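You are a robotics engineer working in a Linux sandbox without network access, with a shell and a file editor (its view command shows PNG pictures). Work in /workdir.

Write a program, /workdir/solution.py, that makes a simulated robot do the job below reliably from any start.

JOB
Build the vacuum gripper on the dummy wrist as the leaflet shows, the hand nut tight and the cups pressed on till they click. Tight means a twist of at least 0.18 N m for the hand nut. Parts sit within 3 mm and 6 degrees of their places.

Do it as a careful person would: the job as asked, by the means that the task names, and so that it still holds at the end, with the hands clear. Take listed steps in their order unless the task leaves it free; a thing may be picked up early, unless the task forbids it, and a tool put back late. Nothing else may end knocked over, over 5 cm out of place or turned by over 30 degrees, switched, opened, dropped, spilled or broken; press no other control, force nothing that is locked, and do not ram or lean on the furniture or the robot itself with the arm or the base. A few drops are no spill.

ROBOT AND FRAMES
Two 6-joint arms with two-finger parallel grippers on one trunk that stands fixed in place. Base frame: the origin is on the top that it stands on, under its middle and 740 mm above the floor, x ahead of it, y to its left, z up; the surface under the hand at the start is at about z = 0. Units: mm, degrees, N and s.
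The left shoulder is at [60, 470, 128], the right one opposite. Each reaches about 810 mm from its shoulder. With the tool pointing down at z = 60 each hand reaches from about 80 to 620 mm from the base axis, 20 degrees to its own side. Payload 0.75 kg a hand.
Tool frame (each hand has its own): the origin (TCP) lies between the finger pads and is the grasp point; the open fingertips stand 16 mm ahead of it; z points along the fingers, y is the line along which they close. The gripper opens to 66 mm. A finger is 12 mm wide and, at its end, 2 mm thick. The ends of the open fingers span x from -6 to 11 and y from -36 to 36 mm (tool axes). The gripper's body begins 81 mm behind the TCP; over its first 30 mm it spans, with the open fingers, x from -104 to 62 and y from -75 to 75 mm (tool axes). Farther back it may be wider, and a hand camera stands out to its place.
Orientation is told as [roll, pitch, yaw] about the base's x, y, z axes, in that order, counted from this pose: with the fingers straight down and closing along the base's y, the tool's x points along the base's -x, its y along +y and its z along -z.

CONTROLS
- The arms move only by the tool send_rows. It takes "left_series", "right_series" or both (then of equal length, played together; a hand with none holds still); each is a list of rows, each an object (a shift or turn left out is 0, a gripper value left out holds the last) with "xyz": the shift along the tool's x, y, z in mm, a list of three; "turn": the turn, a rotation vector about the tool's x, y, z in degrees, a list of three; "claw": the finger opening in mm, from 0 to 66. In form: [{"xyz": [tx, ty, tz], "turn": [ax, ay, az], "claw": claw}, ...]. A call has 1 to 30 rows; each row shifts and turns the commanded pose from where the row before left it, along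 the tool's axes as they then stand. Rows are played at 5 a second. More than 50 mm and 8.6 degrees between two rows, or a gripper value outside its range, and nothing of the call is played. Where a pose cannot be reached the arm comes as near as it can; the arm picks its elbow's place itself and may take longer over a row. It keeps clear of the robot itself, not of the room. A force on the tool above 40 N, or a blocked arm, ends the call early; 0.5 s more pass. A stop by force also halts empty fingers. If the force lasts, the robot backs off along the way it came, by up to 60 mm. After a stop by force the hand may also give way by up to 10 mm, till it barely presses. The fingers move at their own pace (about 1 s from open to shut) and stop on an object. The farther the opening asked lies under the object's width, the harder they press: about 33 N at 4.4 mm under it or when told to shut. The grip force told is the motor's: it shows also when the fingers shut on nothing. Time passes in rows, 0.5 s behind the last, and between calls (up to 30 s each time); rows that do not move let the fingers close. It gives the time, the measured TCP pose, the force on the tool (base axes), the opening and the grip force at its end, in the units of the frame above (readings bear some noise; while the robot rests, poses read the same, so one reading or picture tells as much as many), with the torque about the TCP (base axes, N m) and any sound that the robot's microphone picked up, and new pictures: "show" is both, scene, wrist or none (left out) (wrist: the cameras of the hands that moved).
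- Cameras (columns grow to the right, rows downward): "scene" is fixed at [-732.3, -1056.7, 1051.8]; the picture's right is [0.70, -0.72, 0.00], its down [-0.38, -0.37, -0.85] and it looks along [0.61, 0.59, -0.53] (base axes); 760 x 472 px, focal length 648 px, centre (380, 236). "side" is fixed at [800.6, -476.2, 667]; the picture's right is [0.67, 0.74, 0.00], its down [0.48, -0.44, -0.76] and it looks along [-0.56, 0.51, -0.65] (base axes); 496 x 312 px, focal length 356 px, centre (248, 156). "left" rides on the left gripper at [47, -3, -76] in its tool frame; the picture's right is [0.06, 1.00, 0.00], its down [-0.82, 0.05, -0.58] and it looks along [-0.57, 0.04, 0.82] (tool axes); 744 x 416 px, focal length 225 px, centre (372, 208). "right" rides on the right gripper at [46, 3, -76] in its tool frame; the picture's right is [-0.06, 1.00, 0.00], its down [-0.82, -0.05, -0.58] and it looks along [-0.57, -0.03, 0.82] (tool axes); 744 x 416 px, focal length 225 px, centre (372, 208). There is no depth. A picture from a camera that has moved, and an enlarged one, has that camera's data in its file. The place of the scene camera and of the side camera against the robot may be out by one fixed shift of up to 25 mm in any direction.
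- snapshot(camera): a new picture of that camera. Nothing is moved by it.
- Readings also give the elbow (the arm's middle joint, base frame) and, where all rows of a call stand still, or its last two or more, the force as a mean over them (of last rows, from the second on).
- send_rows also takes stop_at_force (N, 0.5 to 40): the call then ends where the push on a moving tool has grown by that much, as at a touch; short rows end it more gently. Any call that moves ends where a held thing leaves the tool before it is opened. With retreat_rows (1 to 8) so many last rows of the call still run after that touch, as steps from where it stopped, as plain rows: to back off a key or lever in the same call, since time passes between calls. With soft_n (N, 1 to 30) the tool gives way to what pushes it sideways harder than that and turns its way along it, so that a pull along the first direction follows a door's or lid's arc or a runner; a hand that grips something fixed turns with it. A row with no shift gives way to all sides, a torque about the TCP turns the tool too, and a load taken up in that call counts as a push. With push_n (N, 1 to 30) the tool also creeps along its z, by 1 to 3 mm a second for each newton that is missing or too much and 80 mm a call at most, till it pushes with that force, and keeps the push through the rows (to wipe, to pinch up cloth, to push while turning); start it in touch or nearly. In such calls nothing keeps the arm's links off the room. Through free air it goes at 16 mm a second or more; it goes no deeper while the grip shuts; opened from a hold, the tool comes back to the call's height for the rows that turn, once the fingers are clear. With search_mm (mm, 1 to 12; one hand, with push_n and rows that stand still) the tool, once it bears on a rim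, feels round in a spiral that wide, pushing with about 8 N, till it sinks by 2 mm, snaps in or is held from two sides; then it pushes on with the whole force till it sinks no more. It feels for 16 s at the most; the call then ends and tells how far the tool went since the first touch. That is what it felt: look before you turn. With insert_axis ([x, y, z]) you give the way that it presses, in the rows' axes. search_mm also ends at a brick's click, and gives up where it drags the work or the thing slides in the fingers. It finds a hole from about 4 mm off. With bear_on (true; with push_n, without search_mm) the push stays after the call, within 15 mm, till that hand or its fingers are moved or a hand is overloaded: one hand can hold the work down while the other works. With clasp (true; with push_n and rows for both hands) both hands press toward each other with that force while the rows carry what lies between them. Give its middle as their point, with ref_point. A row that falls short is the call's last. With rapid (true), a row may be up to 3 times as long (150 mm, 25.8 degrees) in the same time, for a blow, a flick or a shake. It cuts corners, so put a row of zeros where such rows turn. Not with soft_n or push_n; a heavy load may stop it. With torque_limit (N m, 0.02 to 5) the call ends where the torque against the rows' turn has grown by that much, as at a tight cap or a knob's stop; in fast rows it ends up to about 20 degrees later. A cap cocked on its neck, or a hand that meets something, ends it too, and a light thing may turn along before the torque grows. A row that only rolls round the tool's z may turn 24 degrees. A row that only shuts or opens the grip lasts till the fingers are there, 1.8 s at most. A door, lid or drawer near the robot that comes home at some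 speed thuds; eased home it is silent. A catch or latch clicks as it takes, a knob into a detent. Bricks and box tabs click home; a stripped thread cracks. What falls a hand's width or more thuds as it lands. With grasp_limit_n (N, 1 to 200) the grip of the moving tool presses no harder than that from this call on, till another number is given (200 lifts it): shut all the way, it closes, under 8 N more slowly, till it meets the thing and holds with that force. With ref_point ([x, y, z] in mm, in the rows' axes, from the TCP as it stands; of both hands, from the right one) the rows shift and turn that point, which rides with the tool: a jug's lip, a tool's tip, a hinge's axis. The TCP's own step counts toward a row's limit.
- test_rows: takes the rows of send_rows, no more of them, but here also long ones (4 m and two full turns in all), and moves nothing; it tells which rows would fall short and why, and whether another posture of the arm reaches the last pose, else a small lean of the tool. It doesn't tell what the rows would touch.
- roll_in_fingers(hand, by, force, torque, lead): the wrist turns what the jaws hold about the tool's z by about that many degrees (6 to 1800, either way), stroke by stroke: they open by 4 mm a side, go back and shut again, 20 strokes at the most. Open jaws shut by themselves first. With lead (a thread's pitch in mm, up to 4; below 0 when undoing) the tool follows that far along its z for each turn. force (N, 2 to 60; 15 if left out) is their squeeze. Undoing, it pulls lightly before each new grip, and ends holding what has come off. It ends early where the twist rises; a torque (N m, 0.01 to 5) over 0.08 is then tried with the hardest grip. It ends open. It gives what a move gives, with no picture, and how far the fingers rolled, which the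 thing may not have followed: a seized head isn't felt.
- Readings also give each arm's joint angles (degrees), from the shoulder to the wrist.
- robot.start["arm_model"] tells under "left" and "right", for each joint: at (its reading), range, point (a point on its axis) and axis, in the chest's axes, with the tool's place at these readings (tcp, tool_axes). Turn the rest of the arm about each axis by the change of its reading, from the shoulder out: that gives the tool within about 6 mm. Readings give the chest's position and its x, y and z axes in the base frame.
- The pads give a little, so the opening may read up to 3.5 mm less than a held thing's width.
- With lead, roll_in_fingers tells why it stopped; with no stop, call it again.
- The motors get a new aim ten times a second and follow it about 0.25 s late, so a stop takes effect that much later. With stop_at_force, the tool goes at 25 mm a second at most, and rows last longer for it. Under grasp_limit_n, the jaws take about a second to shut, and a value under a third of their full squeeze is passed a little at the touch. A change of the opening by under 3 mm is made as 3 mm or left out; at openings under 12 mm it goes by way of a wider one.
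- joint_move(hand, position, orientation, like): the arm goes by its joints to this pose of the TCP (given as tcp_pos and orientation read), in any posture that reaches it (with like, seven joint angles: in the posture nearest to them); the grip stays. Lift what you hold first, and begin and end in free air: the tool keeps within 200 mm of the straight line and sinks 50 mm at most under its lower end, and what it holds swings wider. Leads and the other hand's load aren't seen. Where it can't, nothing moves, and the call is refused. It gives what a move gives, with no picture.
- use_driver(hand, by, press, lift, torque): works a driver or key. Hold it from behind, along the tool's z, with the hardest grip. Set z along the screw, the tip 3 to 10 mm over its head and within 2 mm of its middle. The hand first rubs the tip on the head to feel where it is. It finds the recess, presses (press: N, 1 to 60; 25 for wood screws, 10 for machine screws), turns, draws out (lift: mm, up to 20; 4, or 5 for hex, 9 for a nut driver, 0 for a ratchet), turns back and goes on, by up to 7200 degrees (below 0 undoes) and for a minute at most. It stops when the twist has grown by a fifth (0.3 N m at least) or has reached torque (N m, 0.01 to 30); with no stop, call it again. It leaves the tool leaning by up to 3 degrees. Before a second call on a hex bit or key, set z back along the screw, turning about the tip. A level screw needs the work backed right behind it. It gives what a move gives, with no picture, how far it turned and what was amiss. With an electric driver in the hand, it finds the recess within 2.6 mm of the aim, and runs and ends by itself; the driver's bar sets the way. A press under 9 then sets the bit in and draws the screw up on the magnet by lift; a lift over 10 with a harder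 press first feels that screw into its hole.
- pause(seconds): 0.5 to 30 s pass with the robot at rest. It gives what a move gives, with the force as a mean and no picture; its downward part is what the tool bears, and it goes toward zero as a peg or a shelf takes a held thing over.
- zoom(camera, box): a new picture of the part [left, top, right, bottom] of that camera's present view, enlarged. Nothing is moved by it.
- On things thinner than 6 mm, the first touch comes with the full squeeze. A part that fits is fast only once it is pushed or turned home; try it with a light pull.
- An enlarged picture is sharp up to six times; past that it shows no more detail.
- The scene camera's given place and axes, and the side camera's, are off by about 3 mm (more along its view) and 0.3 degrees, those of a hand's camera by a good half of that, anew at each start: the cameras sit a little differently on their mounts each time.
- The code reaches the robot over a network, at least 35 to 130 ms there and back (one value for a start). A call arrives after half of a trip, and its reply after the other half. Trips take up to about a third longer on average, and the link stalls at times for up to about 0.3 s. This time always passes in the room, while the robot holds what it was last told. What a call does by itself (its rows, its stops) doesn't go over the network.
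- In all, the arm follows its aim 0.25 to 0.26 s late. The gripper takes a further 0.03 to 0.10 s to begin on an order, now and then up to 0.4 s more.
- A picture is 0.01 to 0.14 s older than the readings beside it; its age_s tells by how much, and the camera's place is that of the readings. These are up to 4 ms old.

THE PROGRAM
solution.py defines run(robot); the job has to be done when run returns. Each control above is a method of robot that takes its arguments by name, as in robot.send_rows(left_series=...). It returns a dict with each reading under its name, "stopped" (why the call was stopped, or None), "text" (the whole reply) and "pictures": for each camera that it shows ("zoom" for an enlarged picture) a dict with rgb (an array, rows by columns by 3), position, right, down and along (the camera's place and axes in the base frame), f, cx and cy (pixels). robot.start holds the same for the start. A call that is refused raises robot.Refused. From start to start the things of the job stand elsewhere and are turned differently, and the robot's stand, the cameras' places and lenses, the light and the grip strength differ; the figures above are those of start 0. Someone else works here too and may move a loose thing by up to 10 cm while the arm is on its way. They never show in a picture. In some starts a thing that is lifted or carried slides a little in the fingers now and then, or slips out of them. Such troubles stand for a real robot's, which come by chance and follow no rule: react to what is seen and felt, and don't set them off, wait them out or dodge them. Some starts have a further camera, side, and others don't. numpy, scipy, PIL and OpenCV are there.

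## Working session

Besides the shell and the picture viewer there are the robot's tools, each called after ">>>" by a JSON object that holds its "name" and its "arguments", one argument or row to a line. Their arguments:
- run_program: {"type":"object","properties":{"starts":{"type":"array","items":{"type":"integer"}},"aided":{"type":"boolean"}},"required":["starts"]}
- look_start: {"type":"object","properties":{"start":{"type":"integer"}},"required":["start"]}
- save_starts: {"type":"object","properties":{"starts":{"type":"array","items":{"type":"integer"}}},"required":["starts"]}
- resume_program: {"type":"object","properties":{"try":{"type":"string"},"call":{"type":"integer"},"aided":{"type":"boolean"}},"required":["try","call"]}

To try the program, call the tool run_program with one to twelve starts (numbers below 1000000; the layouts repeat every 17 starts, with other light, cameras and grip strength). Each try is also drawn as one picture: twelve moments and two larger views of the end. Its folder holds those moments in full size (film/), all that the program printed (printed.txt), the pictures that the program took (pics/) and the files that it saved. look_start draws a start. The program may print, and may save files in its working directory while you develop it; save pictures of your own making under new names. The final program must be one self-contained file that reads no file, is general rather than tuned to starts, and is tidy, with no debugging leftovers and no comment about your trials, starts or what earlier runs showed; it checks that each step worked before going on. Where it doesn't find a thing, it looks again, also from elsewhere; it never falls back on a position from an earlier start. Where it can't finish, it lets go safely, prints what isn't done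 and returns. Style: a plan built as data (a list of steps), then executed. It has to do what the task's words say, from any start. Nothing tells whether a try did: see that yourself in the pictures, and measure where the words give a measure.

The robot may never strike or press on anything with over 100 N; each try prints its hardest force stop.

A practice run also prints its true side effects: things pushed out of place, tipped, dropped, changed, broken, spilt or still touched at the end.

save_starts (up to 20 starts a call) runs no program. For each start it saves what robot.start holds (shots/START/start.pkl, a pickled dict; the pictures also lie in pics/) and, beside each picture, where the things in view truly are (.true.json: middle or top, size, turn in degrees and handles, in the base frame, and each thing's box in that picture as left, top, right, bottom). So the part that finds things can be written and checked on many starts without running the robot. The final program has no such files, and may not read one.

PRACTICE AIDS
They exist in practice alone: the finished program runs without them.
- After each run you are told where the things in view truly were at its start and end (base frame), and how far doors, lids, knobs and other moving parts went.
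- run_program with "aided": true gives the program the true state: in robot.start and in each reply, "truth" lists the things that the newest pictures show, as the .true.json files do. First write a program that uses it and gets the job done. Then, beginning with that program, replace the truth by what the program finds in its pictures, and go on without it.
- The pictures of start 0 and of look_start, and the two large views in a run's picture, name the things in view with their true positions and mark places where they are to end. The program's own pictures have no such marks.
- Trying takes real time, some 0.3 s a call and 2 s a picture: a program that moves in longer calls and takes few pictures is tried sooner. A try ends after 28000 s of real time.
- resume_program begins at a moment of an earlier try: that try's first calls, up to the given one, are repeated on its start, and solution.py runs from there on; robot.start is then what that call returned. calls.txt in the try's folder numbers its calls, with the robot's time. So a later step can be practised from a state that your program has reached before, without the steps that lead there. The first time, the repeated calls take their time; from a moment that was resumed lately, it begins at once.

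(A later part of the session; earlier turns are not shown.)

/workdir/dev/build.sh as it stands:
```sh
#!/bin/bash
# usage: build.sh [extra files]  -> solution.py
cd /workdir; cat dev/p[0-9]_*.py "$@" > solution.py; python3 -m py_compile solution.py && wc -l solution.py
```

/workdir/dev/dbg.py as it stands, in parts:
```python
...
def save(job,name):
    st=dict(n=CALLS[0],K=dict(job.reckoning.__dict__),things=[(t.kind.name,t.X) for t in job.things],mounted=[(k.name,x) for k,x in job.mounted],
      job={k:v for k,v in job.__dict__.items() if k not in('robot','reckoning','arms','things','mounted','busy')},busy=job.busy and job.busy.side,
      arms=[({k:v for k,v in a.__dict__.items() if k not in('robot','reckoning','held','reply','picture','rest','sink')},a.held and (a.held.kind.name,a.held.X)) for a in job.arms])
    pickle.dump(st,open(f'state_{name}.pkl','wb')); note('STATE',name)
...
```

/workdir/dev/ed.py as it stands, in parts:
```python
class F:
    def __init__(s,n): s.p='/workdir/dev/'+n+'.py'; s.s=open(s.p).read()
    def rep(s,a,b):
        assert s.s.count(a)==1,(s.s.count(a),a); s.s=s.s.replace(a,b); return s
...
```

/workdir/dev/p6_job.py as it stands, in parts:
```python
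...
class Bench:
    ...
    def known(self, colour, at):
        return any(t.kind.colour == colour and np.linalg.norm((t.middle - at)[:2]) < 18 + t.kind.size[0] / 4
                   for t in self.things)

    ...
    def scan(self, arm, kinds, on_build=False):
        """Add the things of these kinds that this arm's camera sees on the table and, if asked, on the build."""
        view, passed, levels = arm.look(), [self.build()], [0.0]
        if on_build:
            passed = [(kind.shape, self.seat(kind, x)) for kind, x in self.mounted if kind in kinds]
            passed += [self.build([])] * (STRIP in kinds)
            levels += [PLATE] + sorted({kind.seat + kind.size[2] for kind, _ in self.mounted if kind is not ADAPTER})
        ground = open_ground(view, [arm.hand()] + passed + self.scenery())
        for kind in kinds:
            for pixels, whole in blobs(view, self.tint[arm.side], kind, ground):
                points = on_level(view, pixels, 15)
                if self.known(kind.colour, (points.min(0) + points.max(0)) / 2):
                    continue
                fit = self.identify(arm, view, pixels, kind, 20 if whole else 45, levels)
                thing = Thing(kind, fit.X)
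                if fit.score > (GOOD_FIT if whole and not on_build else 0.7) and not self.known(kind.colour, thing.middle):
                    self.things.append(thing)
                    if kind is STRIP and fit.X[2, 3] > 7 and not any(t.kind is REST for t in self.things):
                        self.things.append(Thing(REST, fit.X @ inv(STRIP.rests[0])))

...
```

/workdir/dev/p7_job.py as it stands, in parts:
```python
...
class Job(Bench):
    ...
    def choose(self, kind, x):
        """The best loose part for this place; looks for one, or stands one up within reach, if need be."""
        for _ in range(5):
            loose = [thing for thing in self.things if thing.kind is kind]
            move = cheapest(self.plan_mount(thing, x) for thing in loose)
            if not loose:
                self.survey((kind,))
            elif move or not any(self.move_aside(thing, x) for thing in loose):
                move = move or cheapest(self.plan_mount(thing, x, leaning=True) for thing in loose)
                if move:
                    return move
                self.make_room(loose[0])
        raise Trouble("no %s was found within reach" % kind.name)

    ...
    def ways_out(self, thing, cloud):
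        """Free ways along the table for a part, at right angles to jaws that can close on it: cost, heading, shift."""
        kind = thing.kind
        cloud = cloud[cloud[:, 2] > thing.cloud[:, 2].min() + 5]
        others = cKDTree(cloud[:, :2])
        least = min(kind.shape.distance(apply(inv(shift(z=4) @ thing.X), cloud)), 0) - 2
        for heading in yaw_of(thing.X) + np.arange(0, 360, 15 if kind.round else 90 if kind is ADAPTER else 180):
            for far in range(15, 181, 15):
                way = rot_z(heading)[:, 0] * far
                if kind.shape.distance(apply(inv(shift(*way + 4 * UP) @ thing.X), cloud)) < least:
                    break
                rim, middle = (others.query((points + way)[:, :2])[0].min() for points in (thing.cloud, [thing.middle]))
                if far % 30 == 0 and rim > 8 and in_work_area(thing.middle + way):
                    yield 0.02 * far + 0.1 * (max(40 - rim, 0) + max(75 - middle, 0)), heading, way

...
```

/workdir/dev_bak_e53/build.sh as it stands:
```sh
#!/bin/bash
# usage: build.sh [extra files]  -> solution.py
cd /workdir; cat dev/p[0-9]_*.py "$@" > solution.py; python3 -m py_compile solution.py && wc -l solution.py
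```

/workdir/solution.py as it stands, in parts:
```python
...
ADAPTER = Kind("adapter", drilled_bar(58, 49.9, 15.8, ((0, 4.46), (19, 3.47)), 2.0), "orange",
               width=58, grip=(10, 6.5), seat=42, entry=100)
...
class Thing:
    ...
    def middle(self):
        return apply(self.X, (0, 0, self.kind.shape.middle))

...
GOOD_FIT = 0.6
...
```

```bash
cd /workdir; cp -r dev dev_bak_e57; cat > dev/e58.py <<'EOF'
import sys; sys.path.insert(0,'/workdir/dev')
from ed import F
f=F('p7_job.py')
f.rep('''        cloud = cloud[cloud[:, 2] > thing.cloud[:, 2].min() + 5]
        others = cKDTree(cloud[:, :2])
''','''        others = cKDTree(cloud[:, :2])
        cloud = cloud[cloud[:, 2] > thing.cloud[:, 2].min() + 5]
''')
f.rep('''            loose = [thing for thing in self.things if thing.kind is kind]
''','''            loose = [thing for thing in self.things if thing.kind is kind]
            loose = [thing for thing in loose if thing.middle[2] > ADAPTER.seat] or loose
''')
f.save()
f=F('p6_job.py')
f.rep('''                thing = Thing(kind, fit.X)
                if fit.score > (GOOD_FIT if whole and not on_build else 0.7) and not self.known(kind.colour, thing.middle):
''','''                thing, needed = Thing(kind, fit.X), GOOD_FIT if whole and not on_build else 0.7
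                if fit.score > needed and not self.known(kind.colour, thing.middle):
''')
f.save()
EOF
cat dev/ed.py; python3 dev/e58.py; dev/build.sh; awk 'length>120' solution.py; dev/build.sh dev/dbg.py
```

```text
class F:
    def __init__(s,n): s.p='/workdir/dev/'+n+'.py'; s.s=open(s.p).read()
    def rep(s,a,b):
        assert s.s.count(a)==1,(s.s.count(a),a); s.s=s.s.replace(a,b); return s
    def between(s,a,b,new):
        assert s.s.count(a)==1,(s.s.count(a),a); i=s.s.index(a); j=s.s.index(b,i+len(a)) if b else len(s.s); s.s=s.s[:i]+new+s.s[j:]; return s
    def save(s): open(s.p,'w').write(s.s)
1867 solution.py
                if fit.score > (GOOD_FIT if whole and not on_build else 0.7) and not self.known(kind.colour, thing.middle):
1997 solution.pyTraceback (most recent call last):
  File "/workdir/dev/e58.py", line 3, in <module>
    f=F('p7_job.py')
  File "/workdir/dev/ed.py", line 2, in __init__
    def __init__(s,n): s.p='/workdir/dev/'+n+'.py'; s.s=open(s.p).read()
                                                        ~~~~^^^^^
FileNotFoundError: [Errno 2] No such file or directory: '/workdir/dev/p7_job.py.py'
```

```bash
cd /workdir; sed -i "s/F('p7_job.py')/F('p7_job')/; s/F('p6_job.py')/F('p6_job')/" dev/e58.py; python3 dev/e58.py; dev/build.sh; awk 'length>120' solution.py; dev/build.sh dev/dbg.py
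```

```text
1868 solution.py
1998 solution.py
```

>>> {"name": "run_program", "arguments": {
  "starts": [273,274,275,276,277,278,279,280,281,282,283,284]
}}

```text
start 273: the program ran to its end; ended at 716 s after 488 calls; force stops 0; side effects: none; picture: runs/044_start273/film.png
truly, at the start (base frame, mm): wrist adapter middle [164.0, 85.0, 8.0], turned 65.0 degrees; vacuum manifold middle [430.0, 340.0, 11.0], turned -25.0 degrees; cup stem middle [159.0, -8.0, 26.0], turned 66.0 degrees; cup stem middle [219.0, -317.0, 26.0], turned -50.0 degrees; cup stem middle [416.0, -287.0, 26.0], turned 116.0 degrees; cup stem middle [260.0, -348.0, 26.0], turned -58.0 degrees; clamp strip middle [260.0, 257.0, 18.0], turned -93.0 degrees; hand nut middle [319.0, -119.0, 9.0], turned 153.0 degrees; suction cup middle [253.0, -172.0, 12.0], turned 145.0 degrees; suction cup middle [446.0, 59.0, 12.0], turned 28.0 degrees; suction cup middle [395.0, -60.0, 12.0], turned 108.0 degrees; suction cup middle [414.0, -116.0, 12.0], turned 171.0 degrees; strip rest middle [260.0, 257.0, 7.0], turned -93.0 degrees; stem holder middle [355.0, -255.0, 9.0], turned -90.0 degrees; leaflet middle [619.0, -11.0, 133.0], turned -86.0 degrees
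truly, at the end (base frame, mm): wrist adapter middle [305.0, -20.0, 50.0], turned 90.0 degrees; vacuum manifold middle [305.0, -20.0, 69.0], turned -90.0 degrees; cup stem middle [305.0, 67.0, 93.0], turned 76.0 degrees; cup stem middle [305.0, -67.0, 93.0], turned -42.0 degrees; cup stem middle [306.0, -107.0, 93.0], turned 145.0 degrees; cup stem middle [305.0, 27.0, 93.0], turned -10.0 degrees; clamp strip middle [306.0, -20.0, 88.0], turned -90.0 degrees; hand nut middle [305.0, -20.0, 101.0], turned -95.0 degrees; suction cup middle [306.0, -107.0, 122.0], turned -139.0 degrees; suction cup middle [305.0, 67.0, 122.0], turned 16.0 degrees; suction cup middle [305.0, -67.0, 122.0], turned 140.0 degrees; suction cup middle [305.0, 27.0, 122.0], turned 53.0 degrees; strip rest middle [260.0, 257.0, 7.0], turned -93.0 degrees; stem holder middle [355.0, -255.0, 9.0], turned -90.0 degrees
[126] fit the manifold: the move was stopped: stopped in row 7 (left hand): the held thing left the tool; the commanded pose is now the measured one
[488] The vacuum gripper is built.

start 274: the program ran to its end; ended at 1172 s after 826 calls; force stops 0; side effects: none; picture: runs/044_start274/film.png
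truly, at the start (base frame, mm): wrist adapter middle [121.0, 72.0, 8.0], turned -54.0 degrees; vacuum manifold middle [356.0, 200.0, 11.0], turned 94.0 degrees; cup stem middle [351.0, -248.0, 26.0], turned -167.0 degrees; cup stem middle [341.0, -153.0, 26.0], turned 10.0 degrees; cup stem middle [236.0, -284.0, 26.0], turned 100.0 degrees; cup stem middle [293.0, -218.0, 26.0], turned -45.0 degrees; clamp strip middle [235.0, 229.0, 18.0], turned -122.0 degrees; hand nut middle [135.0, -89.0, 9.0], turned 50.0 degrees; suction cup middle [190.0, -353.0, 12.0], turned -88.0 degrees; suction cup middle [115.0, -299.0, 12.0], turned -136.0 degrees; suction cup middle [435.0, -238.0, 12.0], turned 32.0 degrees; suction cup middle [210.0, -224.0, 12.0], turned -55.0 degrees; stem holder middle [305.0, -355.0, 9.0], turned -90.0 degrees; strip rest middle [235.0, 229.0, 7.0], turned -122.0 degrees; leaflet middle [575.0, -163.0, 133.0], turned -90.0 degrees
truly, at the end (base frame, mm): wrist adapter middle [255.0, -120.0, 50.0], turned -89.0 degrees; vacuum manifold middle [255.0, -120.0, 69.0], turned -89.0 degrees; cup stem middle [255.0, -168.0, 94.0], turned -134.0 degrees; cup stem middle [256.0, -207.0, 94.0], turned 46.0 degrees; cup stem middle [254.0, -33.0, 94.0], turned 106.0 degrees; cup stem middle [255.0, -74.0, 94.0], turned -44.0 degrees; clamp strip middle [347.0, -74.0, 48.0], turned 165.0 degrees; hand nut middle [135.0, -89.0, 9.0], turned 50.0 degrees; suction cup middle [190.0, -353.0, 12.0], turned -88.0 degrees; suction cup middle [115.0, -299.0, 12.0], turned -136.0 degrees; suction cup middle [435.0, -238.0, 12.0], turned 32.0 degrees; suction cup middle [154.0, -219.0, 12.0], turned -8.0 degrees; stem holder middle [305.0, -355.0, 9.0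], turned -90.0 degrees; strip rest middle [236.0, 229.0, 7.0], turned -122.0 degrees; leaflet middle [575.0, -163.0, 133.0], turned -90.0 degrees
[110] fit the adapter: the adapter is no longer where it was
[119] fit the adapter: the adapter is no longer where it was
[379] fit the clamp strip: the clamp strip has shifted in the fingers
[409] fit the clamp strip: a pose is out of reach
[414] fit the clamp strip: the move was stopped: stopped in row 18 (left hand): the held thing left the tool; the commanded pose is now the measured one
[561] fit the clamp strip: no clamp strip was found within reach
[693] fit the clamp strip: no clamp strip was found within reach
[823] fit the clamp strip: no clamp strip was found within reach
[826] Not done: fit the clamp strip; fit the hand nut; tighten the hand nut; fit the cup at +87 mm; fit the cup at +47 mm; fit the cup at -47 mm; fit the cup at -87 mm

start 275: the program ran to its end; ended at 796 s after 498 calls; force stops 0; side effects: none; picture: runs/044_start275/film.png
truly, at the start (base frame, mm): wrist adapter middle [387.0, 24.0, 8.0], turned 160.0 degrees; vacuum manifold middle [141.0, 168.0, 11.0], turned 80.0 degrees; cup stem middle [297.0, -460.0, 26.0], turned -101.0 degrees; cup stem middle [191.0, -202.0, 26.0], turned 11.0 degrees; cup stem middle [420.0, -171.0, 26.0], turned 93.0 degrees; cup stem middle [349.0, -169.0, 26.0], turned -92.0 degrees; clamp strip middle [302.0, 194.0, 18.0], turned -88.0 degrees; hand nut middle [251.0, 36.0, 9.0], turned 105.0 degrees; suction cup middle [229.0, -123.0, 12.0], turned -41.0 degrees; suction cup middle [218.0, -365.0, 12.0], turned 155.0 degrees; suction cup middle [456.0, -321.0, 12.0], turned -141.0 degrees; suction cup middle [333.0, -538.0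, 12.0], turned -116.0 degrees; strip rest middle [302.0, 194.0, 7.0], turned -88.0 degrees; leaflet middle [597.0, 15.0, 133.0], turned -95.0 degrees; stem holder middle [355.0, -305.0, 9.0], turned -90.0 degrees
truly, at the end (base frame, mm): wrist adapter middle [305.0, -70.0, 50.0], turned 90.0 degrees; vacuum manifold middle [305.0, -70.0, 69.0], turned 91.0 degrees; cup stem middle [304.0, 17.0, 93.0], turned -44.0 degrees; cup stem middle [306.0, -117.0, 93.0], turned 16.0 degrees; cup stem middle [305.0, -23.0, 93.0], turned 106.0 degrees; cup stem middle [307.0, -157.0, 93.0], turned -35.0 degrees; clamp strip middle [306.0, -70.0, 88.0], turned -89.0 degrees; hand nut middle [305.0, -70.0, 101.0], turned 169.0 degrees; suction cup middle [307.0, -157.0, 122.0], turned -116.0 degrees; suction cup middle [306.0, -117.0, 122.0], turned -174.0 degrees; suction cup middle [305.0, -23.0, 122.0], turned -65.0 degrees; suction cup middle [304.0, 17.0, 122.0], turned -41.0 degrees; stem holder middle [355.0, -305.0, 9.0], turned -90.0 degrees; strip rest middle [302.0, 194.0, 7.0], turned -88.0 degrees
[498] The vacuum gripper is built.

start 276: the program ran to its end; ended at 737 s after 478 calls; force stops 0; side effects: none; picture: runs/044_start276/film.png
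truly, at the start (base frame, mm): wrist adapter middle [109.0, 48.0, 8.0], turned 179.0 degrees; vacuum manifold middle [383.0, 265.0, 11.0], turned 95.0 degrees; cup stem middle [224.0, -199.0, 26.0], turned 7.0 degrees; cup stem middle [459.0, -268.0, 26.0], turned 17.0 degrees; cup stem middle [439.0, -318.0, 26.0], turned 139.0 degrees; cup stem middle [411.0, -101.0, 26.0], turned -28.0 degrees; clamp strip middle [271.0, 303.0, 18.0], turned -85.0 degrees; hand nut middle [414.0, 36.0, 9.0], turned -141.0 degrees; suction cup middle [104.0, -305.0, 12.0], turned -174.0 degrees; suction cup middle [103.0, -236.0, 12.0], turned -108.0 degrees; suction cup middle [286.0, -431.0, 12.0], turned 2.0 degrees; suction cup middle [228.0, -430.0, 12.0], turned 158.0 degrees; stem holder middle [355.0, -305.0, 9.0], turned -90.0 degrees; strip rest middle [271.0, 303.0, 7.0], turned -85.0 degrees; leaflet middle [605.0, -41.0, 133.0], turned -88.0 degrees
truly, at the end (base frame, mm): wrist adapter middle [305.0, -70.0, 50.0], turned -90.0 degrees; vacuum manifold middle [305.0, -70.0, 69.0], turned 91.0 degrees; cup stem middle [305.0, -23.0, 93.0], turned 24.0 degrees; cup stem middle [306.0, -157.0, 93.0], turned 34.0 degrees; cup stem middle [306.0, -117.0, 93.0], turned -163.0 degrees; cup stem middle [304.0, 17.0, 93.0], turned -13.0 degrees; clamp strip middle [305.0, -71.0, 88.0], turned 90.0 degrees; hand nut middle [305.0, -70.0, 101.0], turned -13.0 degrees; suction cup middle [306.0, -157.0, 122.0], turned 172.0 degrees; suction cup middle [305.0, -23.0, 122.0], turned -91.0 degrees; suction cup middle [304.0, 17.0, 122.0], turned 49.0 degrees; suction cup middle [306.0, -117.0, 122.0], turned 177.0 degrees; strip rest middle [272.0, 303.0, 7.0], turned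 -85.0 degrees; stem holder middle [355.0, -305.0, 9.0], turned -90.0 degrees
[478] The vacuum gripper is built.

start 277: the program ran to its end; ended at 727 s after 486 calls; force stops 0; side effects: none; picture: runs/044_start277/film.png
truly, at the start (base frame, mm): wrist adapter middle [281.0, 91.0, 8.0], turned -130.0 degrees; vacuum manifold middle [415.0, 215.0, 11.0], turned -173.0 degrees; cup stem middle [364.0, -239.0, 26.0], turned 131.0 degrees; cup stem middle [373.0, -173.0, 26.0], turned -24.0 degrees; cup stem middle [217.0, -397.0, 26.0], turned -146.0 degrees; cup stem middle [242.0, -236.0, 26.0], turned -59.0 degrees; clamp strip middle [215.0, 268.0, 18.0], turned -78.0 degrees; hand nut middle [278.0, -177.0, 9.0], turned 131.0 degrees; suction cup middle [378.0, 1.0, 12.0], turned -52.0 degrees; suction cup middle [396.0, -374.0, 12.0], turned -140.0 degrees; suction cup middle [85.0, -214.0, 12.0], turned 32.0 degrees; suction cup middle [384.0, -113.0, 12.0], turned 74.0 degrees; stem holder middle [305.0, -305.0, 9.0], turned -90.0 degrees; leaflet middle [564.0, -157.0, 133.0], turned -86.0 degrees; strip rest middle [215.0, 268.0, 7.0], turned -78.0 degrees
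truly, at the end (base frame, mm): wrist adapter middle [255.0, -70.0, 50.0], turned -90.0 degrees; vacuum manifold middle [255.0, -70.0, 69.0], turned -90.0 degrees; cup stem middle [256.0, -117.0, 93.0], turned 165.0 degrees; cup stem middle [255.0, 17.0, 93.0], turned 11.0 degrees; cup stem middle [256.0, -157.0, 93.0], turned -146.0 degrees; cup stem middle [255.0, -23.0, 93.0], turned -45.0 degrees; clamp strip middle [256.0, -70.0, 88.0], turned -90.0 degrees; hand nut middle [255.0, -70.0, 101.0], turned -110.0 degrees; suction cup middle [256.0, -157.0, 122.0], turned -22.0 degrees; suction cup middle [255.0, -23.0, 122.0], turned -64.0 degrees; suction cup middle [256.0, -117.0, 122.0], turned 3.0 degrees; suction cup middle [255.0, 17.0, 122.0], turned 103.0 degrees; stem holder middle [305.0, -305.0, 9.0], turned -90.0 degrees; strip rest middle [215.0, 268.0, 7.0], turned -78.0 degrees; leaflet middle [564.0, -157.0, 133.0], turned -86.0 degrees
[486] The vacuum gripper is built.

start 278: the program ran to its end; ended at 1170 s after 713 calls; force stops 0; side effects: none; picture: runs/044_start278/film.png
truly, at the start (base frame, mm): wrist adapter middle [393.0, -172.0, 8.0], turned -69.0 degrees; vacuum manifold middle [322.0, 44.0, 11.0], turned -74.0 degrees; cup stem middle [95.0, -229.0, 26.0], turned 163.0 degrees; cup stem middle [155.0, -176.0, 26.0], turned -22.0 degrees; cup stem middle [229.0, -483.0, 26.0], turned 57.0 degrees; cup stem middle [226.0, -411.0, 26.0], turned 157.0 degrees; clamp strip middle [203.0, 238.0, 18.0], turned -80.0 degrees; hand nut middle [94.0, 210.0, 9.0], turned 48.0 degrees; suction cup middle [391.0, -292.0, 12.0], turned 90.0 degrees; suction cup middle [228.0, -363.0, 12.0], turned -5.0 degrees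; suction cup middle [113.0, -107.0, 12.0], turned -12.0 degrees; suction cup middle [221.0, -226.0, 12.0], turned 144.0 degrees; stem holder middle [305.0, -355.0, 9.0], turned -90.0 degrees; leaflet middle [572.0, -163.0, 133.0], turned -96.0 degrees; strip rest middle [203.0, 238.0, 7.0], turned -80.0 degrees
truly, at the end (base frame, mm): wrist adapter middle [255.0, -119.0, 50.0], turned -89.0 degrees; vacuum manifold middle [255.0, -120.0, 69.0], turned -89.0 degrees; cup stem middle [254.0, -33.0, 93.0], turned 136.0 degrees; cup stem middle [255.0, -74.0, 93.0], turned -44.0 degrees; cup stem middle [257.0, -207.0, 93.0], turned 76.0 degrees; cup stem middle [256.0, -167.0, 93.0], turned -134.0 degrees; clamp strip middle [256.0, -120.0, 88.0], turned 91.0 degrees; hand nut middle [255.0, -120.0, 101.0], turned 145.0 degrees; suction cup middle [257.0, -207.0, 122.0], turned 135.0 degrees; suction cup middle [254.0, -33.0, 122.0], turned 25.0 degrees; suction cup middle [255.0, -74.0, 122.0], turned 3.0 degrees; suction cup middle [256.0, -167.0, 122.0], turned 145.0 degrees; stem holder middle [305.0, -355.0, 9.0], turned -90.0 degrees; strip rest middle [203.0, 238.0, 7.0], turned -80.0 degrees; leaflet middle [572.0, -163.0, 133.0], turned -96.0 degrees
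[367] fit the clamp strip: the clamp strip has shifted in the fingers
[392] fit the clamp strip: the clamp strip is no longer where it was
[459] fit the clamp strip: the clamp strip has shifted in the fingers
[464] fit the clamp strip: the move was stopped: stopped in row 24 (left hand): the held thing left the tool; the commanded pose is now the measured one
[713] The vacuum gripper is built.

start 279: the program ran to its end; ended at 749 s after 493 calls; force stops 0; side effects: none; picture: runs/044_start279/film.png
truly, at the start (base frame, mm): wrist adapter middle [145.0, 56.0, 8.0], turned -27.0 degrees; vacuum manifold middle [434.0, 298.0, 11.0], turned -44.0 degrees; cup stem middle [342.0, -5.0, 26.0], turned 90.0 degrees; cup stem middle [147.0, -58.0, 26.0], turned -47.0 degrees; cup stem middle [113.0, -340.0, 26.0], turned -161.0 degrees; cup stem middle [85.0, -91.0, 26.0], turned 75.0 degrees; clamp strip middle [208.0, 279.0, 18.0], turned -79.0 degrees; hand nut middle [235.0, 137.0, 9.0], turned -102.0 degrees; suction cup middle [399.0, -20.0, 12.0], turned -152.0 degrees; suction cup middle [382.0, -226.0, 12.0], turned -109.0 degrees; suction cup middle [399.0, -398.0, 12.0], turned -22.0 degrees; suction cup middle [219.0, -287.0, 12.0], turned 117.0 degrees; leaflet middle [561.0, -50.0, 133.0], turned -97.0 degrees; stem holder middle [305.0, -305.0, 9.0], turned -90.0 degrees; strip rest middle [208.0, 279.0, 7.0], turned -79.0 degrees
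truly, at the end (base frame, mm): wrist adapter middle [255.0, -70.0, 50.0], turned -90.0 degrees; vacuum manifold middle [255.0, -70.0, 69.0], turned -89.0 degrees; cup stem middle [256.0, -117.0, 93.0], turned 105.0 degrees; cup stem middle [254.0, 17.0, 93.0], turned -67.0 degrees; cup stem middle [257.0, -157.0, 93.0], turned -146.0 degrees; cup stem middle [254.0, -23.0, 93.0], turned 46.0 degrees; clamp strip middle [255.0, -70.0, 88.0], turned 91.0 degrees; hand nut middle [255.0, -70.0, 101.0], turned -34.0 degrees; suction cup middle [257.0, -157.0, 122.0], turned -106.0 degrees; suction cup middle [256.0, -117.0, 122.0], turned -92.0 degrees; suction cup middle [254.0, 17.0, 122.0], turned 25.0 degrees; suction cup middle [254.0, -23.0, 122.0], turned 163.0 degrees; stem holder middle [305.0, -305.0, 9.0], turned -90.0 degrees; strip rest middle [208.0, 279.0, 7.0], turned -79.0 degrees
[493] The vacuum gripper is built.

start 280: the program ran to its end; ended at 903 s after 566 calls; force stops 0; side effects: none; picture: runs/044_start280/film.png
truly, at the start (base frame, mm): wrist adapter middle [393.0, 96.0, 8.0], turned 96.0 degrees; vacuum manifold middle [442.0, 294.0, 11.0], turned -97.0 degrees; cup stem middle [318.0, 137.0, 26.0], turned 136.0 degrees; cup stem middle [294.0, -259.0, 26.0], turned -90.0 degrees; cup stem middle [469.0, 24.0, 26.0], turned -24.0 degrees; cup stem middle [199.0, -106.0, 26.0], turned 62.0 degrees; clamp strip middle [139.0, 239.0, 18.0], turned -65.0 degrees; hand nut middle [356.0, -96.0, 9.0], turned -99.0 degrees; suction cup middle [202.0, -319.0, 12.0], turned -87.0 degrees; suction cup middle [331.0, -425.0, 12.0], turned -117.0 degrees; suction cup middle [198.0, -448.0, 12.0], turned -34.0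 degrees; suction cup middle [286.0, -123.0, 12.0], turned -103.0 degrees; stem holder middle [355.0, -255.0, 9.0], turned -90.0 degrees; strip rest middle [139.0, 239.0, 7.0], turned -65.0 degrees; leaflet middle [622.0, -37.0, 133.0], turned -82.0 degrees
truly, at the end (base frame, mm): wrist adapter middle [305.0, -20.0, 50.0], turned 91.0 degrees; vacuum manifold middle [305.0, -20.0, 69.0], turned -90.0 degrees; cup stem middle [305.0, 67.0, 93.0], turned 105.0 degrees; cup stem middle [305.0, 27.0, 93.0], turned -75.0 degrees; cup stem middle [305.0, -107.0, 93.0], turned -22.0 degrees; cup stem middle [305.0, -67.0, 93.0], turned 45.0 degrees; clamp strip middle [305.0, -20.0, 88.0], turned -90.0 degrees; hand nut middle [305.0, -20.0, 101.0], turned -66.0 degrees; suction cup middle [305.0, 67.0, 122.0], turned -41.0 degrees; suction cup middle [305.0, 27.0, 122.0], turned 139.0 degrees; suction cup middle [305.0, -107.0, 122.0], turned 42.0 degrees; suction cup middle [305.0, -67.0, 122.0], turned -118.0 degrees; stem holder middle [355.0, -255.0, 9.0], turned -90.0 degrees; strip rest middle [139.0, 240.0, 7.0], turned -65.0 degrees
[94] fit the adapter: the adapter is no longer where it was
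[566] The vacuum gripper is built.

start 281: the program ran to its end; ended at 724 s after 500 calls; force stops 0; side effects: none; picture: runs/044_start281/film.png
truly, at the start (base frame, mm): wrist adapter middle [102.0, 24.0, 8.0], turned -162.0 degrees; vacuum manifold middle [323.0, 257.0, 11.0], turned -100.0 degrees; cup stem middle [283.0, -78.0, 26.0], turned -34.0 degrees; cup stem middle [368.0, -298.0, 26.0], turned -45.0 degrees; cup stem middle [166.0, 124.0, 26.0], turned 25.0 degrees; cup stem middle [125.0, -264.0, 26.0], turned -23.0 degrees; clamp strip middle [164.0, 263.0, 18.0], turned -56.0 degrees; hand nut middle [369.0, 95.0, 9.0], turned 14.0 degrees; suction cup middle [220.0, -208.0, 12.0], turned -27.0 degrees; suction cup middle [361.0, 27.0, 12.0], turned -103.0 degrees; suction cup middle [391.0, -37.0, 12.0], turned -145.0 degrees; suction cup middle [386.0, -386.0, 12.0], turned -65.0 degrees; stem holder middle [305.0, -205.0, 9.0], turned -90.0 degrees; leaflet middle [580.0, 29.0, 133.0], turned -103.0 degrees; strip rest middle [164.0, 263.0, 7.0], turned -56.0 degrees
truly, at the end (base frame, mm): wrist adapter middle [255.0, 30.0, 50.0], turned 91.0 degrees; vacuum manifold middle [255.0, 30.0, 69.0], turned -89.0 degrees; cup stem middle [254.0, 77.0, 93.0], turned -6.0 degrees; cup stem middle [256.0, -16.0, 93.0], turned -13.0 degrees; cup stem middle [253.0, 117.0, 93.0], turned 46.0 degrees; cup stem middle [256.0, -56.0, 93.0], turned -43.0 degrees; clamp strip middle [254.0, 30.0, 88.0], turned -89.0 degrees; hand nut middle [255.0, 30.0, 101.0], turned 130.0 degrees; suction cup middle [254.0, 77.0, 122.0], turned 18.0 degrees; suction cup middle [253.0, 117.0, 122.0], turned -115.0 degrees; suction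 cup middle [256.0, -56.0, 122.0], turned -123.0 degrees; suction cup middle [256.0, -16.0, 122.0], turned -18.0 degrees; strip rest middle [164.0, 263.0, 7.0], turned -56.0 degrees; stem holder middle [305.0, -205.0, 9.0], turned -90.0 degrees
[500] The vacuum gripper is built.

start 282: the program ran to its end; ended at 1149 s after 698 calls; force stops 0; side effects: none; picture: runs/044_start282/film.png
truly, at the start (base frame, mm): wrist adapter middle [73.0, 321.0, 8.0], turned -12.0 degrees; vacuum manifold middle [361.0, 285.0, 11.0], turned -91.0 degrees; cup stem middle [224.0, 123.0, 26.0], turned -7.0 degrees; cup stem middle [254.0, -125.0, 26.0], turned 72.0 degrees; cup stem middle [389.0, -336.0, 26.0], turned -28.0 degrees; cup stem middle [61.0, -315.0, 26.0], turned -175.0 degrees; clamp strip middle [258.0, 307.0, 18.0], turned -89.0 degrees; hand nut middle [186.0, -40.0, 9.0], turned -109.0 degrees; suction cup middle [275.0, 104.0, 12.0], turned 10.0 degrees; suction cup middle [389.0, -224.0, 12.0], turned -56.0 degrees; suction cup middle [185.0, -215.0, 12.0], turned -130.0 degrees; suction cup middle [179.0, -441.0, 12.0], turned -36.0 degrees; leaflet middle [554.0, 17.0, 133.0], turned -85.0 degrees; strip rest middle [258.0, 307.0, 7.0], turned -89.0 degrees; stem holder middle [305.0, -255.0, 9.0], turned -90.0 degrees
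truly, at the end (base frame, mm): wrist adapter middle [255.0, -20.0, 50.0], turned 90.0 degrees; vacuum manifold middle [255.0, -20.0, 69.0], turned 90.0 degrees; cup stem middle [255.0, 27.0, 93.0], turned 81.0 degrees; cup stem middle [256.0, -67.0, 93.0], turned 15.0 degrees; cup stem middle [256.0, -107.0, 93.0], turned 165.0 degrees; clamp strip middle [256.0, -21.0, 88.0], turned -90.0 degrees; hand nut middle [255.0, -20.0, 101.0], turned 69.0 degrees; suction cup middle [255.0, 67.0, 122.0], turned -20.0 degrees; suction cup middle [255.0, 27.0, 122.0], turned -12.0 degrees; suction cup middle [256.0, -67.0, 122.0], turned -156.0 degrees; suction cup middle [256.0, -107.0, 122.0], turned 10.0 degrees; strip rest middle [259.0, 307.0, 7.0], turned -89.0 degrees; stem holder middle [305.0, -255.0, 9.0], turned -90.0 degrees
[112] fit the adapter: the adapter is no longer where it was
[243] fit the manifold: the manifold has shifted in the fingers
[269] fit the manifold: the manifold is no longer where it was
[698] The vacuum gripper is built.

start 283: the program ran to its end; ended at 830 s after 520 calls; force stops 0; side effects: none; picture: runs/044_start283/film.png
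truly, at the start (base frame, mm): wrist adapter middle [126.0, 141.0, 8.0], turned 12.0 degrees; vacuum manifold middle [335.0, 162.0, 11.0], turned -108.0 degrees; cup stem middle [187.0, -220.0, 26.0], turned -34.0 degrees; cup stem middle [195.0, -319.0, 26.0], turned 16.0 degrees; cup stem middle [214.0, 28.0, 26.0], turned -12.0 degrees; cup stem middle [247.0, -517.0, 26.0], turned -80.0 degrees; clamp strip middle [174.0, 288.0, 18.0], turned -66.0 degrees; hand nut middle [354.0, -50.0, 9.0], turned -28.0 degrees; suction cup middle [146.0, -99.0, 12.0], turned 100.0 degrees; suction cup middle [378.0, -134.0, 12.0], turned -60.0 degrees; suction cup middle [292.0, -178.0, 12.0], turned 60.0 degrees; suction cup middle [182.0, -424.0, 12.0], turned -75.0 degrees; stem holder middle [305.0, -305.0, 9.0], turned -90.0 degrees; leaflet middle [576.0, -119.0, 133.0], turned -93.0 degrees; strip rest middle [174.0, 288.0, 7.0], turned -66.0 degrees
truly, at the end (base frame, mm): wrist adapter middle [255.0, -70.0, 50.0], turned 90.0 degrees; vacuum manifold middle [255.0, -70.0, 69.0], turned 90.0 degrees; cup stem middle [256.0, -157.0, 93.0], turned 15.0 degrees; cup stem middle [255.0, -23.0, 93.0], turned 48.0 degrees; cup stem middle [255.0, 17.0, 93.0], turned 14.0 degrees; cup stem middle [255.0, -117.0, 93.0], turned -9.0 degrees; clamp strip middle [255.0, -71.0, 88.0], turned -90.0 degrees; hand nut middle [255.0, -70.0, 101.0], turned 168.0 degrees; suction cup middle [255.0, -23.0, 122.0], turned 11.0 degrees; suction cup middle [255.0, 17.0, 122.0], turned -43.0 degrees; suction cup middle [256.0, -157.0, 122.0], turned 136.0 degrees; suction cup middle [255.0, -117.0, 122.0], turned -28.0 degrees; stem holder middle [305.0, -305.0, 9.0], turned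 -90.0 degrees; strip rest middle [174.0, 289.0, 7.0], turned -66.0 degrees
[91] clear the site: the cup is no longer where it was
[520] The vacuum gripper is built.

start 284: the program ran to its end; ended at 784 s after 518 calls; force stops 0; side effects: none; picture: runs/044_start284/film.png
truly, at the start (base frame, mm): wrist adapter middle [404.0, 80.0, 8.0], turned 115.0 degrees; vacuum manifold middle [382.0, 307.0, 11.0], turned 58.0 degrees; cup stem middle [386.0, -152.0, 26.0], turned -136.0 degrees; cup stem middle [513.0, -277.0, 26.0], turned -54.0 degrees; cup stem middle [90.0, -151.0, 26.0], turned -172.0 degrees; cup stem middle [411.0, -91.0, 26.0], turned -36.0 degrees; clamp strip middle [265.0, 315.0, 18.0], turned -90.0 degrees; hand nut middle [136.0, 193.0, 9.0], turned -120.0 degrees; suction cup middle [208.0, -68.0, 12.0], turned 176.0 degrees; suction cup middle [292.0, 80.0, 12.0], turned 138.0 degrees; suction cup middle [446.0, -278.0, 12.0], turned -32.0 degrees; suction cup middle [236.0, -357.0, 12.0], turned 70.0 degrees; strip rest middle [265.0, 315.0, 7.0], turned -90.0 degrees; stem holder middle [355.0, -255.0, 9.0], turned -90.0 degrees; leaflet middle [584.0, 1.0, 133.0], turned -86.0 degrees
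truly, at the end (base frame, mm): wrist adapter middle [305.0, -20.0, 50.0], turned 90.0 degrees; vacuum manifold middle [305.0, -20.0, 69.0], turned -90.0 degrees; cup stem middle [305.0, 27.0, 93.0], turned -107.0 degrees; cup stem middle [305.0, -107.0, 93.0], turned -74.0 degrees; cup stem middle [305.0, 67.0, 93.0], turned -136.0 degrees; cup stem middle [305.0, -67.0, 93.0], turned -15.0 degrees; clamp strip middle [305.0, -21.0, 88.0], turned -89.0 degrees; hand nut middle [305.0, -20.0, 101.0], turned -6.0 degrees; suction cup middle [305.0, 27.0, 122.0], turned -94.0 degrees; suction cup middle [305.0, 67.0, 122.0], turned 142.0 degrees; suction cup middle [305.0, -107.0, 122.0], turned 58.0 degrees; suction cup middle [305.0, -67.0, 122.0], turned 101.0 degrees; strip rest middle [266.0, 315.0, 7.0], turned -90.0 degrees; stem holder middle [355.0, -255.0, 9.0], turned -90.0 degrees
[518] The vacuum gripper is built.
```

```bash
cd /workdir; grep -n "" runs/044_start274/log.txt | awk -F'[][]' '$2>=355 && $2<=450' | cut -c1-230 | head -120
```

```text
204:[355]    send_rows {'push_n': 7} t 582.5 
205:[356]    pressed [ 1.8 -3.2  0.8] at (264.9 -127.5 109.7 | -90.4 tilt 3.3) F [-0.5  3.6  6.8] gap 25.8 rest [-0.3  0.6  0.8] [ 1.9 -0.4 -1.3]
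206:[360]    fit clamp strip score 0.87 n 157 (207.8 -123.0 140.2 | -90.8 tilt 3.3) moved [ 0.7  0.9  0.8  0.5  3.4 -0.2] sd [0.16 0.09 0.21 1.28 0.25 0.09]
207:[361]    fit build score 0.87 n 251 (261.4 -121.5 -0.1 | 89.7 tilt 0.1) moved [ 0.1 -0.3 -0.1  0.  -0.1  0. ] sd [0.28 0.39 0.64 0.21 0.34 0.31]
208:[361]    obs left ok tool moved [-0.3  0.  -0. ] dq [-0.2  0.   0.3 -0.1 -2.9 -0.3] cam [ 0.4 -0.4 -0.4] wrist [ 261.1 -121.5   89.6]
209:[365]    settled in 0 off [ 0.01  0.61 39.36  0.28 -0.04 -0.03] F [0.1 0.1 0.8] lag [ 0.12  0.29  0.35  0.23  0.47 -0.2 ] gap 25.8
210:[371]    lowered 36(-0.6,-1.0) 32(1.0,-0.3) 29(0.1,-1.0) 25(0.9,-2.5) 25(1.7,-3.8) 25(1.0,-2.9) F [-0.4  3.6  9.8] tilt 0.9
211:[372]    send_rows {'push_n': 9, 'search_mm': 3} t 617.6 the left tool went since the first touch: [-0.1, 1.2, -0.8]
212:[373]    pressed [-0.3  1.3 -0.7] at (262.0 -123.3 108.5 | -92.7 tilt 1.2) F [ 3.6 -4.9  9.2] gap 25.8 rest [-0.1  0.3  0.3] [-0.2  2.4 -1.7]
213:[374]    send_rows {'push_n': 7} t 625.0 
214:[375]    pressed [ 2.3 -4.2  0.5] at (264.1 -127.2 109.3 | -92.3 tilt 3.0) F [0.  0.9 6.7] gap 25.8 rest [ 0.1 -0.1  0.3] [-0.8  3.8 -2.1]
215:[379]    fit clamp strip score 0.86 n 155 (209.6 -124.1 140.1 | -90.2 tilt 3.0) moved [0.8 0.9 1.3 0.3 3.2 0.2] sd [0.15 0.12 0.18 1.26 0.2  0.05]
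216:[379] PRINT fit the clamp strip: the clamp strip has shifted in the fingers
217:[382]    fit clamp strip score 0.85 n 155 (211.3 -124.3 146.7 | -89.9 tilt 3.4) moved [ 1.   0.9  0.5  0.3 -0.  -0.1] sd [0.15 0.08 0.18 1.25 0.2  0.05]
218:[384]    fit clamp strip score 0.87 n 156 (424.1 183.2 97.8 | -121.9 tilt 42.3) moved [0.2 1.  0.3 0.8 0.2 0.1] sd [0.16 0.08 0.21 1.27 0.24 0.06]
219:[386]    settled in 0 off [ 0.78 -0.22  5.34 -0.18 -0.27  0.12] F [0.5 0.  0.6] lag [-0.11  0.11  0.43 -0.07 -0.11 -0.16] gap 25.8
220:[389]    lowered 2(0.7,-0.6) -2(0.5,-0.6) -4(1.7,0.7) F [-0.1  0.4  3.5] tilt 42.2
221:[390]    leave gap 25.8 F [-0.9  1.8 -1.5]
222:[393]    fit clamp strip score 0.41 n 287 (429.8 192.5 76.2 | -120.8 tilt 43.8) moved [-14.5   1.2  -1.5  -0.6   1.7   1.2] sd [0.4  0.53 2.12 0.77 0.75 0.78]
223:[396]    fit clamp strip score 0.68 n 303 (431.8 196.0 2.6 | 58.0 tilt 1.4) moved [ -0.3  -1.8 -11.4   0.9  -1.    4.5] sd [0.19 0.29 0.5  0.51 0.63 0.17]
224:[396]    fit clamp strip score 0.84 n 303 (432.6 195.0 -0.5 | 57.6 tilt 0.1) moved [-1.6  1.5 -0.5  0.  -0.1  4.1] sd [0.13 0.14 0.33 0.44 0.58 0.13]
225:[397]    fit clamp strip score 0.33 n 257 (240.5 -464.4 -17.7 | 80.0 tilt 2.5) moved [ 30.3   7.8 -31.7  -0.8  -2.4  -1.1] sd [1.59 9.67 4.51 0.86 1.11 0.27]
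226:[397]    fit clamp strip score 0.33 n 311 (228.5 -534.9 -33.8 | 80.0 tilt 2.8) moved [ -6.6   9.5 -33.8  -0.7  -2.7  -1.1] sd [ 1.64 10.06  4.51  0.47  1.13  0.28]
227:[397] TAKE clamp strip left slant 28 28 cost 8.6 room 36.2 (432.6 195.0 -0.5 | 57.6 tilt 0.1) q [-49.  35.  85.  28.  71.  62.] [ -68.   38.   61.  -13.   55. -152.]
228:[400]    fit clamp strip score 0.93 n 203 (430.3 193.4 -1.0 | 57.5 tilt 0.3) moved [-2.6  1.1 -0.5  0.2  0.3 -0.2] sd [0.13 0.17 0.24 0.71 1.07 0.06]
229:[400]    obs left ok tool moved [ 0.  -0.1  0.9] dq [-0.2 -0.   0.3 -0.1 -2.8 -0.4] cam [ 0.4 -0.4 -0.4] wrist [ 261.  -121.5   89.7]
230:[403]    settled in 0 off [ 0.74 -0.56  1.08 -0.15 -0.2  -0.09] F [-2.1  3.3  1.3] lag [0.09 0.17 0.9  0.17 0.08 0.17] gap 39.6
231:[405]    gap 25.8
232:[408]    fit clamp strip score 0.85 n 170 (208.5 -122.6 131.8 | -92.2 tilt 11.2) moved [  1.2  -1.1  -2.7  -0.3 -11.4  -1.7] sd [0.19 0.06 0.29 1.05 0.25 0.17]
233:[409]    fit build score 0.88 n 277 (261.2 -122.1 1.1 | 88.5 tilt 0.7) moved [-0.6 -0.2  1.1 -0.6  0.3 -1.1] sd [0.22 0.32 0.65 0.21 0.3  0.29]
234:[409]    obs left ok tool moved [ 1.1  0.1 -0.4] dq [-0.1  0.   0.3 -0.3 -2.8 -0.5] cam [ 0.5 -0.5 -0.4] wrist [ 261.  -121.4   89.5]
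235:[409] PRINT fit the clamp strip: a pose is out of reach
236:[412]    fit clamp strip score 0.83 n 168 (210.6 -120.2 141.4 | -92.1 tilt 10.8) moved [ 0.9  1.3  0.5  0.6 -0.4  0. ] sd [0.14 0.08 0.3  1.11 0.24 0.06]
237:[413]    send_rows {} t 691.8 stopped in row 18 (left hand): the held thing left the tool [cmd=meas]
238:[414] PRINT fit the clamp strip: the move was stopped: stopped in row 18 (left hand): the held thing left the tool; the commanded pose is now the measured one
239:[422]    fit clamp strip score 0.16 n 248 (180.2 533.0 -29.0 | 95.3 tilt 4.6) moved [-17.7  12.4 -43.    0.6   4.5   0.1] sd [0.94 7.93 4.53 0.81 1.48 0.29]
240:[422]    fit clamp strip score 0.16 n 248 (178.2 550.1 -38.9 | 95.3 tilt 3.8) moved [-29.2  13.4 -38.9   0.6   3.8   0.1] sd [0.94 7.93 4.49 0.85 1.48 0.31]
241:[437]    fit clamp strip score 0.12 n 314 (431.6 -403.4 -1.2 | 123.6 tilt 2.0) moved [ 15.6  36.3 -15.2   1.1  -1.6   2.5] sd [ 7.89 13.21  4.9   1.46  1.42  0.68]
242:[437]    fit clamp strip score 0.12 n 270 (458.7 -458.2 -13.0 | 119.4 tilt 2.0) moved [-20.6  38.  -13.    1.3  -1.5  -1.6] sd [3.87 8.68 4.93 1.48 1.45 0.6 ]
243:[440]    fit clamp strip score 0.56 n 222 (384.6 -94.4 16.1 | 9.5 tilt 1.1) moved [18.4  4.5  2.1 -0.  -1.1 -0. ] sd [1.11 2.07 2.47 1.02 1.31 1.15]
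244:[440]    fit clamp strip score 0.44 n 231 (357.8 -117.8 0.0 | 11.0 tilt 1.2) moved [-16.   -1.5   0.   -0.8   0.9   1.5] sd [1.21 2.44 2.76 1.05 1.22 1.13]
245:[443]    fit clamp strip score 0.50 n 257 (483.2 555.7 -11.5 | 3.1 tilt 2.9) moved [-46.9 -28.8 -25.5   0.3   2.9   6. ] sd [3.17 3.47 3.42 1.08 0.83 0.88]
246:[443]    fit clamp strip score 0.30 n 309 (567.1 570.1 -24.6 | 0.4 tilt 2.5) moved [ 23.7 -27.  -24.6  -1.9   1.5   3.3] sd [3.45 3.98 3.89 1.17 0.69 0.8 ]
247:[447]    fit clamp strip score 0.17 n 304 (317.0 252.5 15.2 | 45.7 tilt 3.1) moved [-46.9  37.5   1.2   2.6   1.6   7.2] sd [1.75 5.42 4.37 1.22 1.11 0.75]
248:[447]    fit clamp strip score 0.15 n 316 (336.9 284.8 1.2 | 45.9 tilt 2.8) moved [-26.4  40.9   1.2   2.4   1.4   7.4] sd [1.46 5.2  4.32 1.21 1.15 0.78]
249:[450]    fit clamp strip score 0.21 n 316 (612.4 497.2 30.0 | 35.7 tilt 1.0) moved [  4.1 -23.9  16.    0.   -1.    6.6] sd [4.95 8.58 4.34 1.07 0.79 0.56]
250:[450]    fit clamp strip score 0.21 n 316 (667.0 535.8 15.5 | 35.9 tilt 1.7) moved [ 44.5 -33.4  15.5  -0.4  -1.7   6.8] sd [5.26 8.41 4.17 1.08 0.79 0.52]
```

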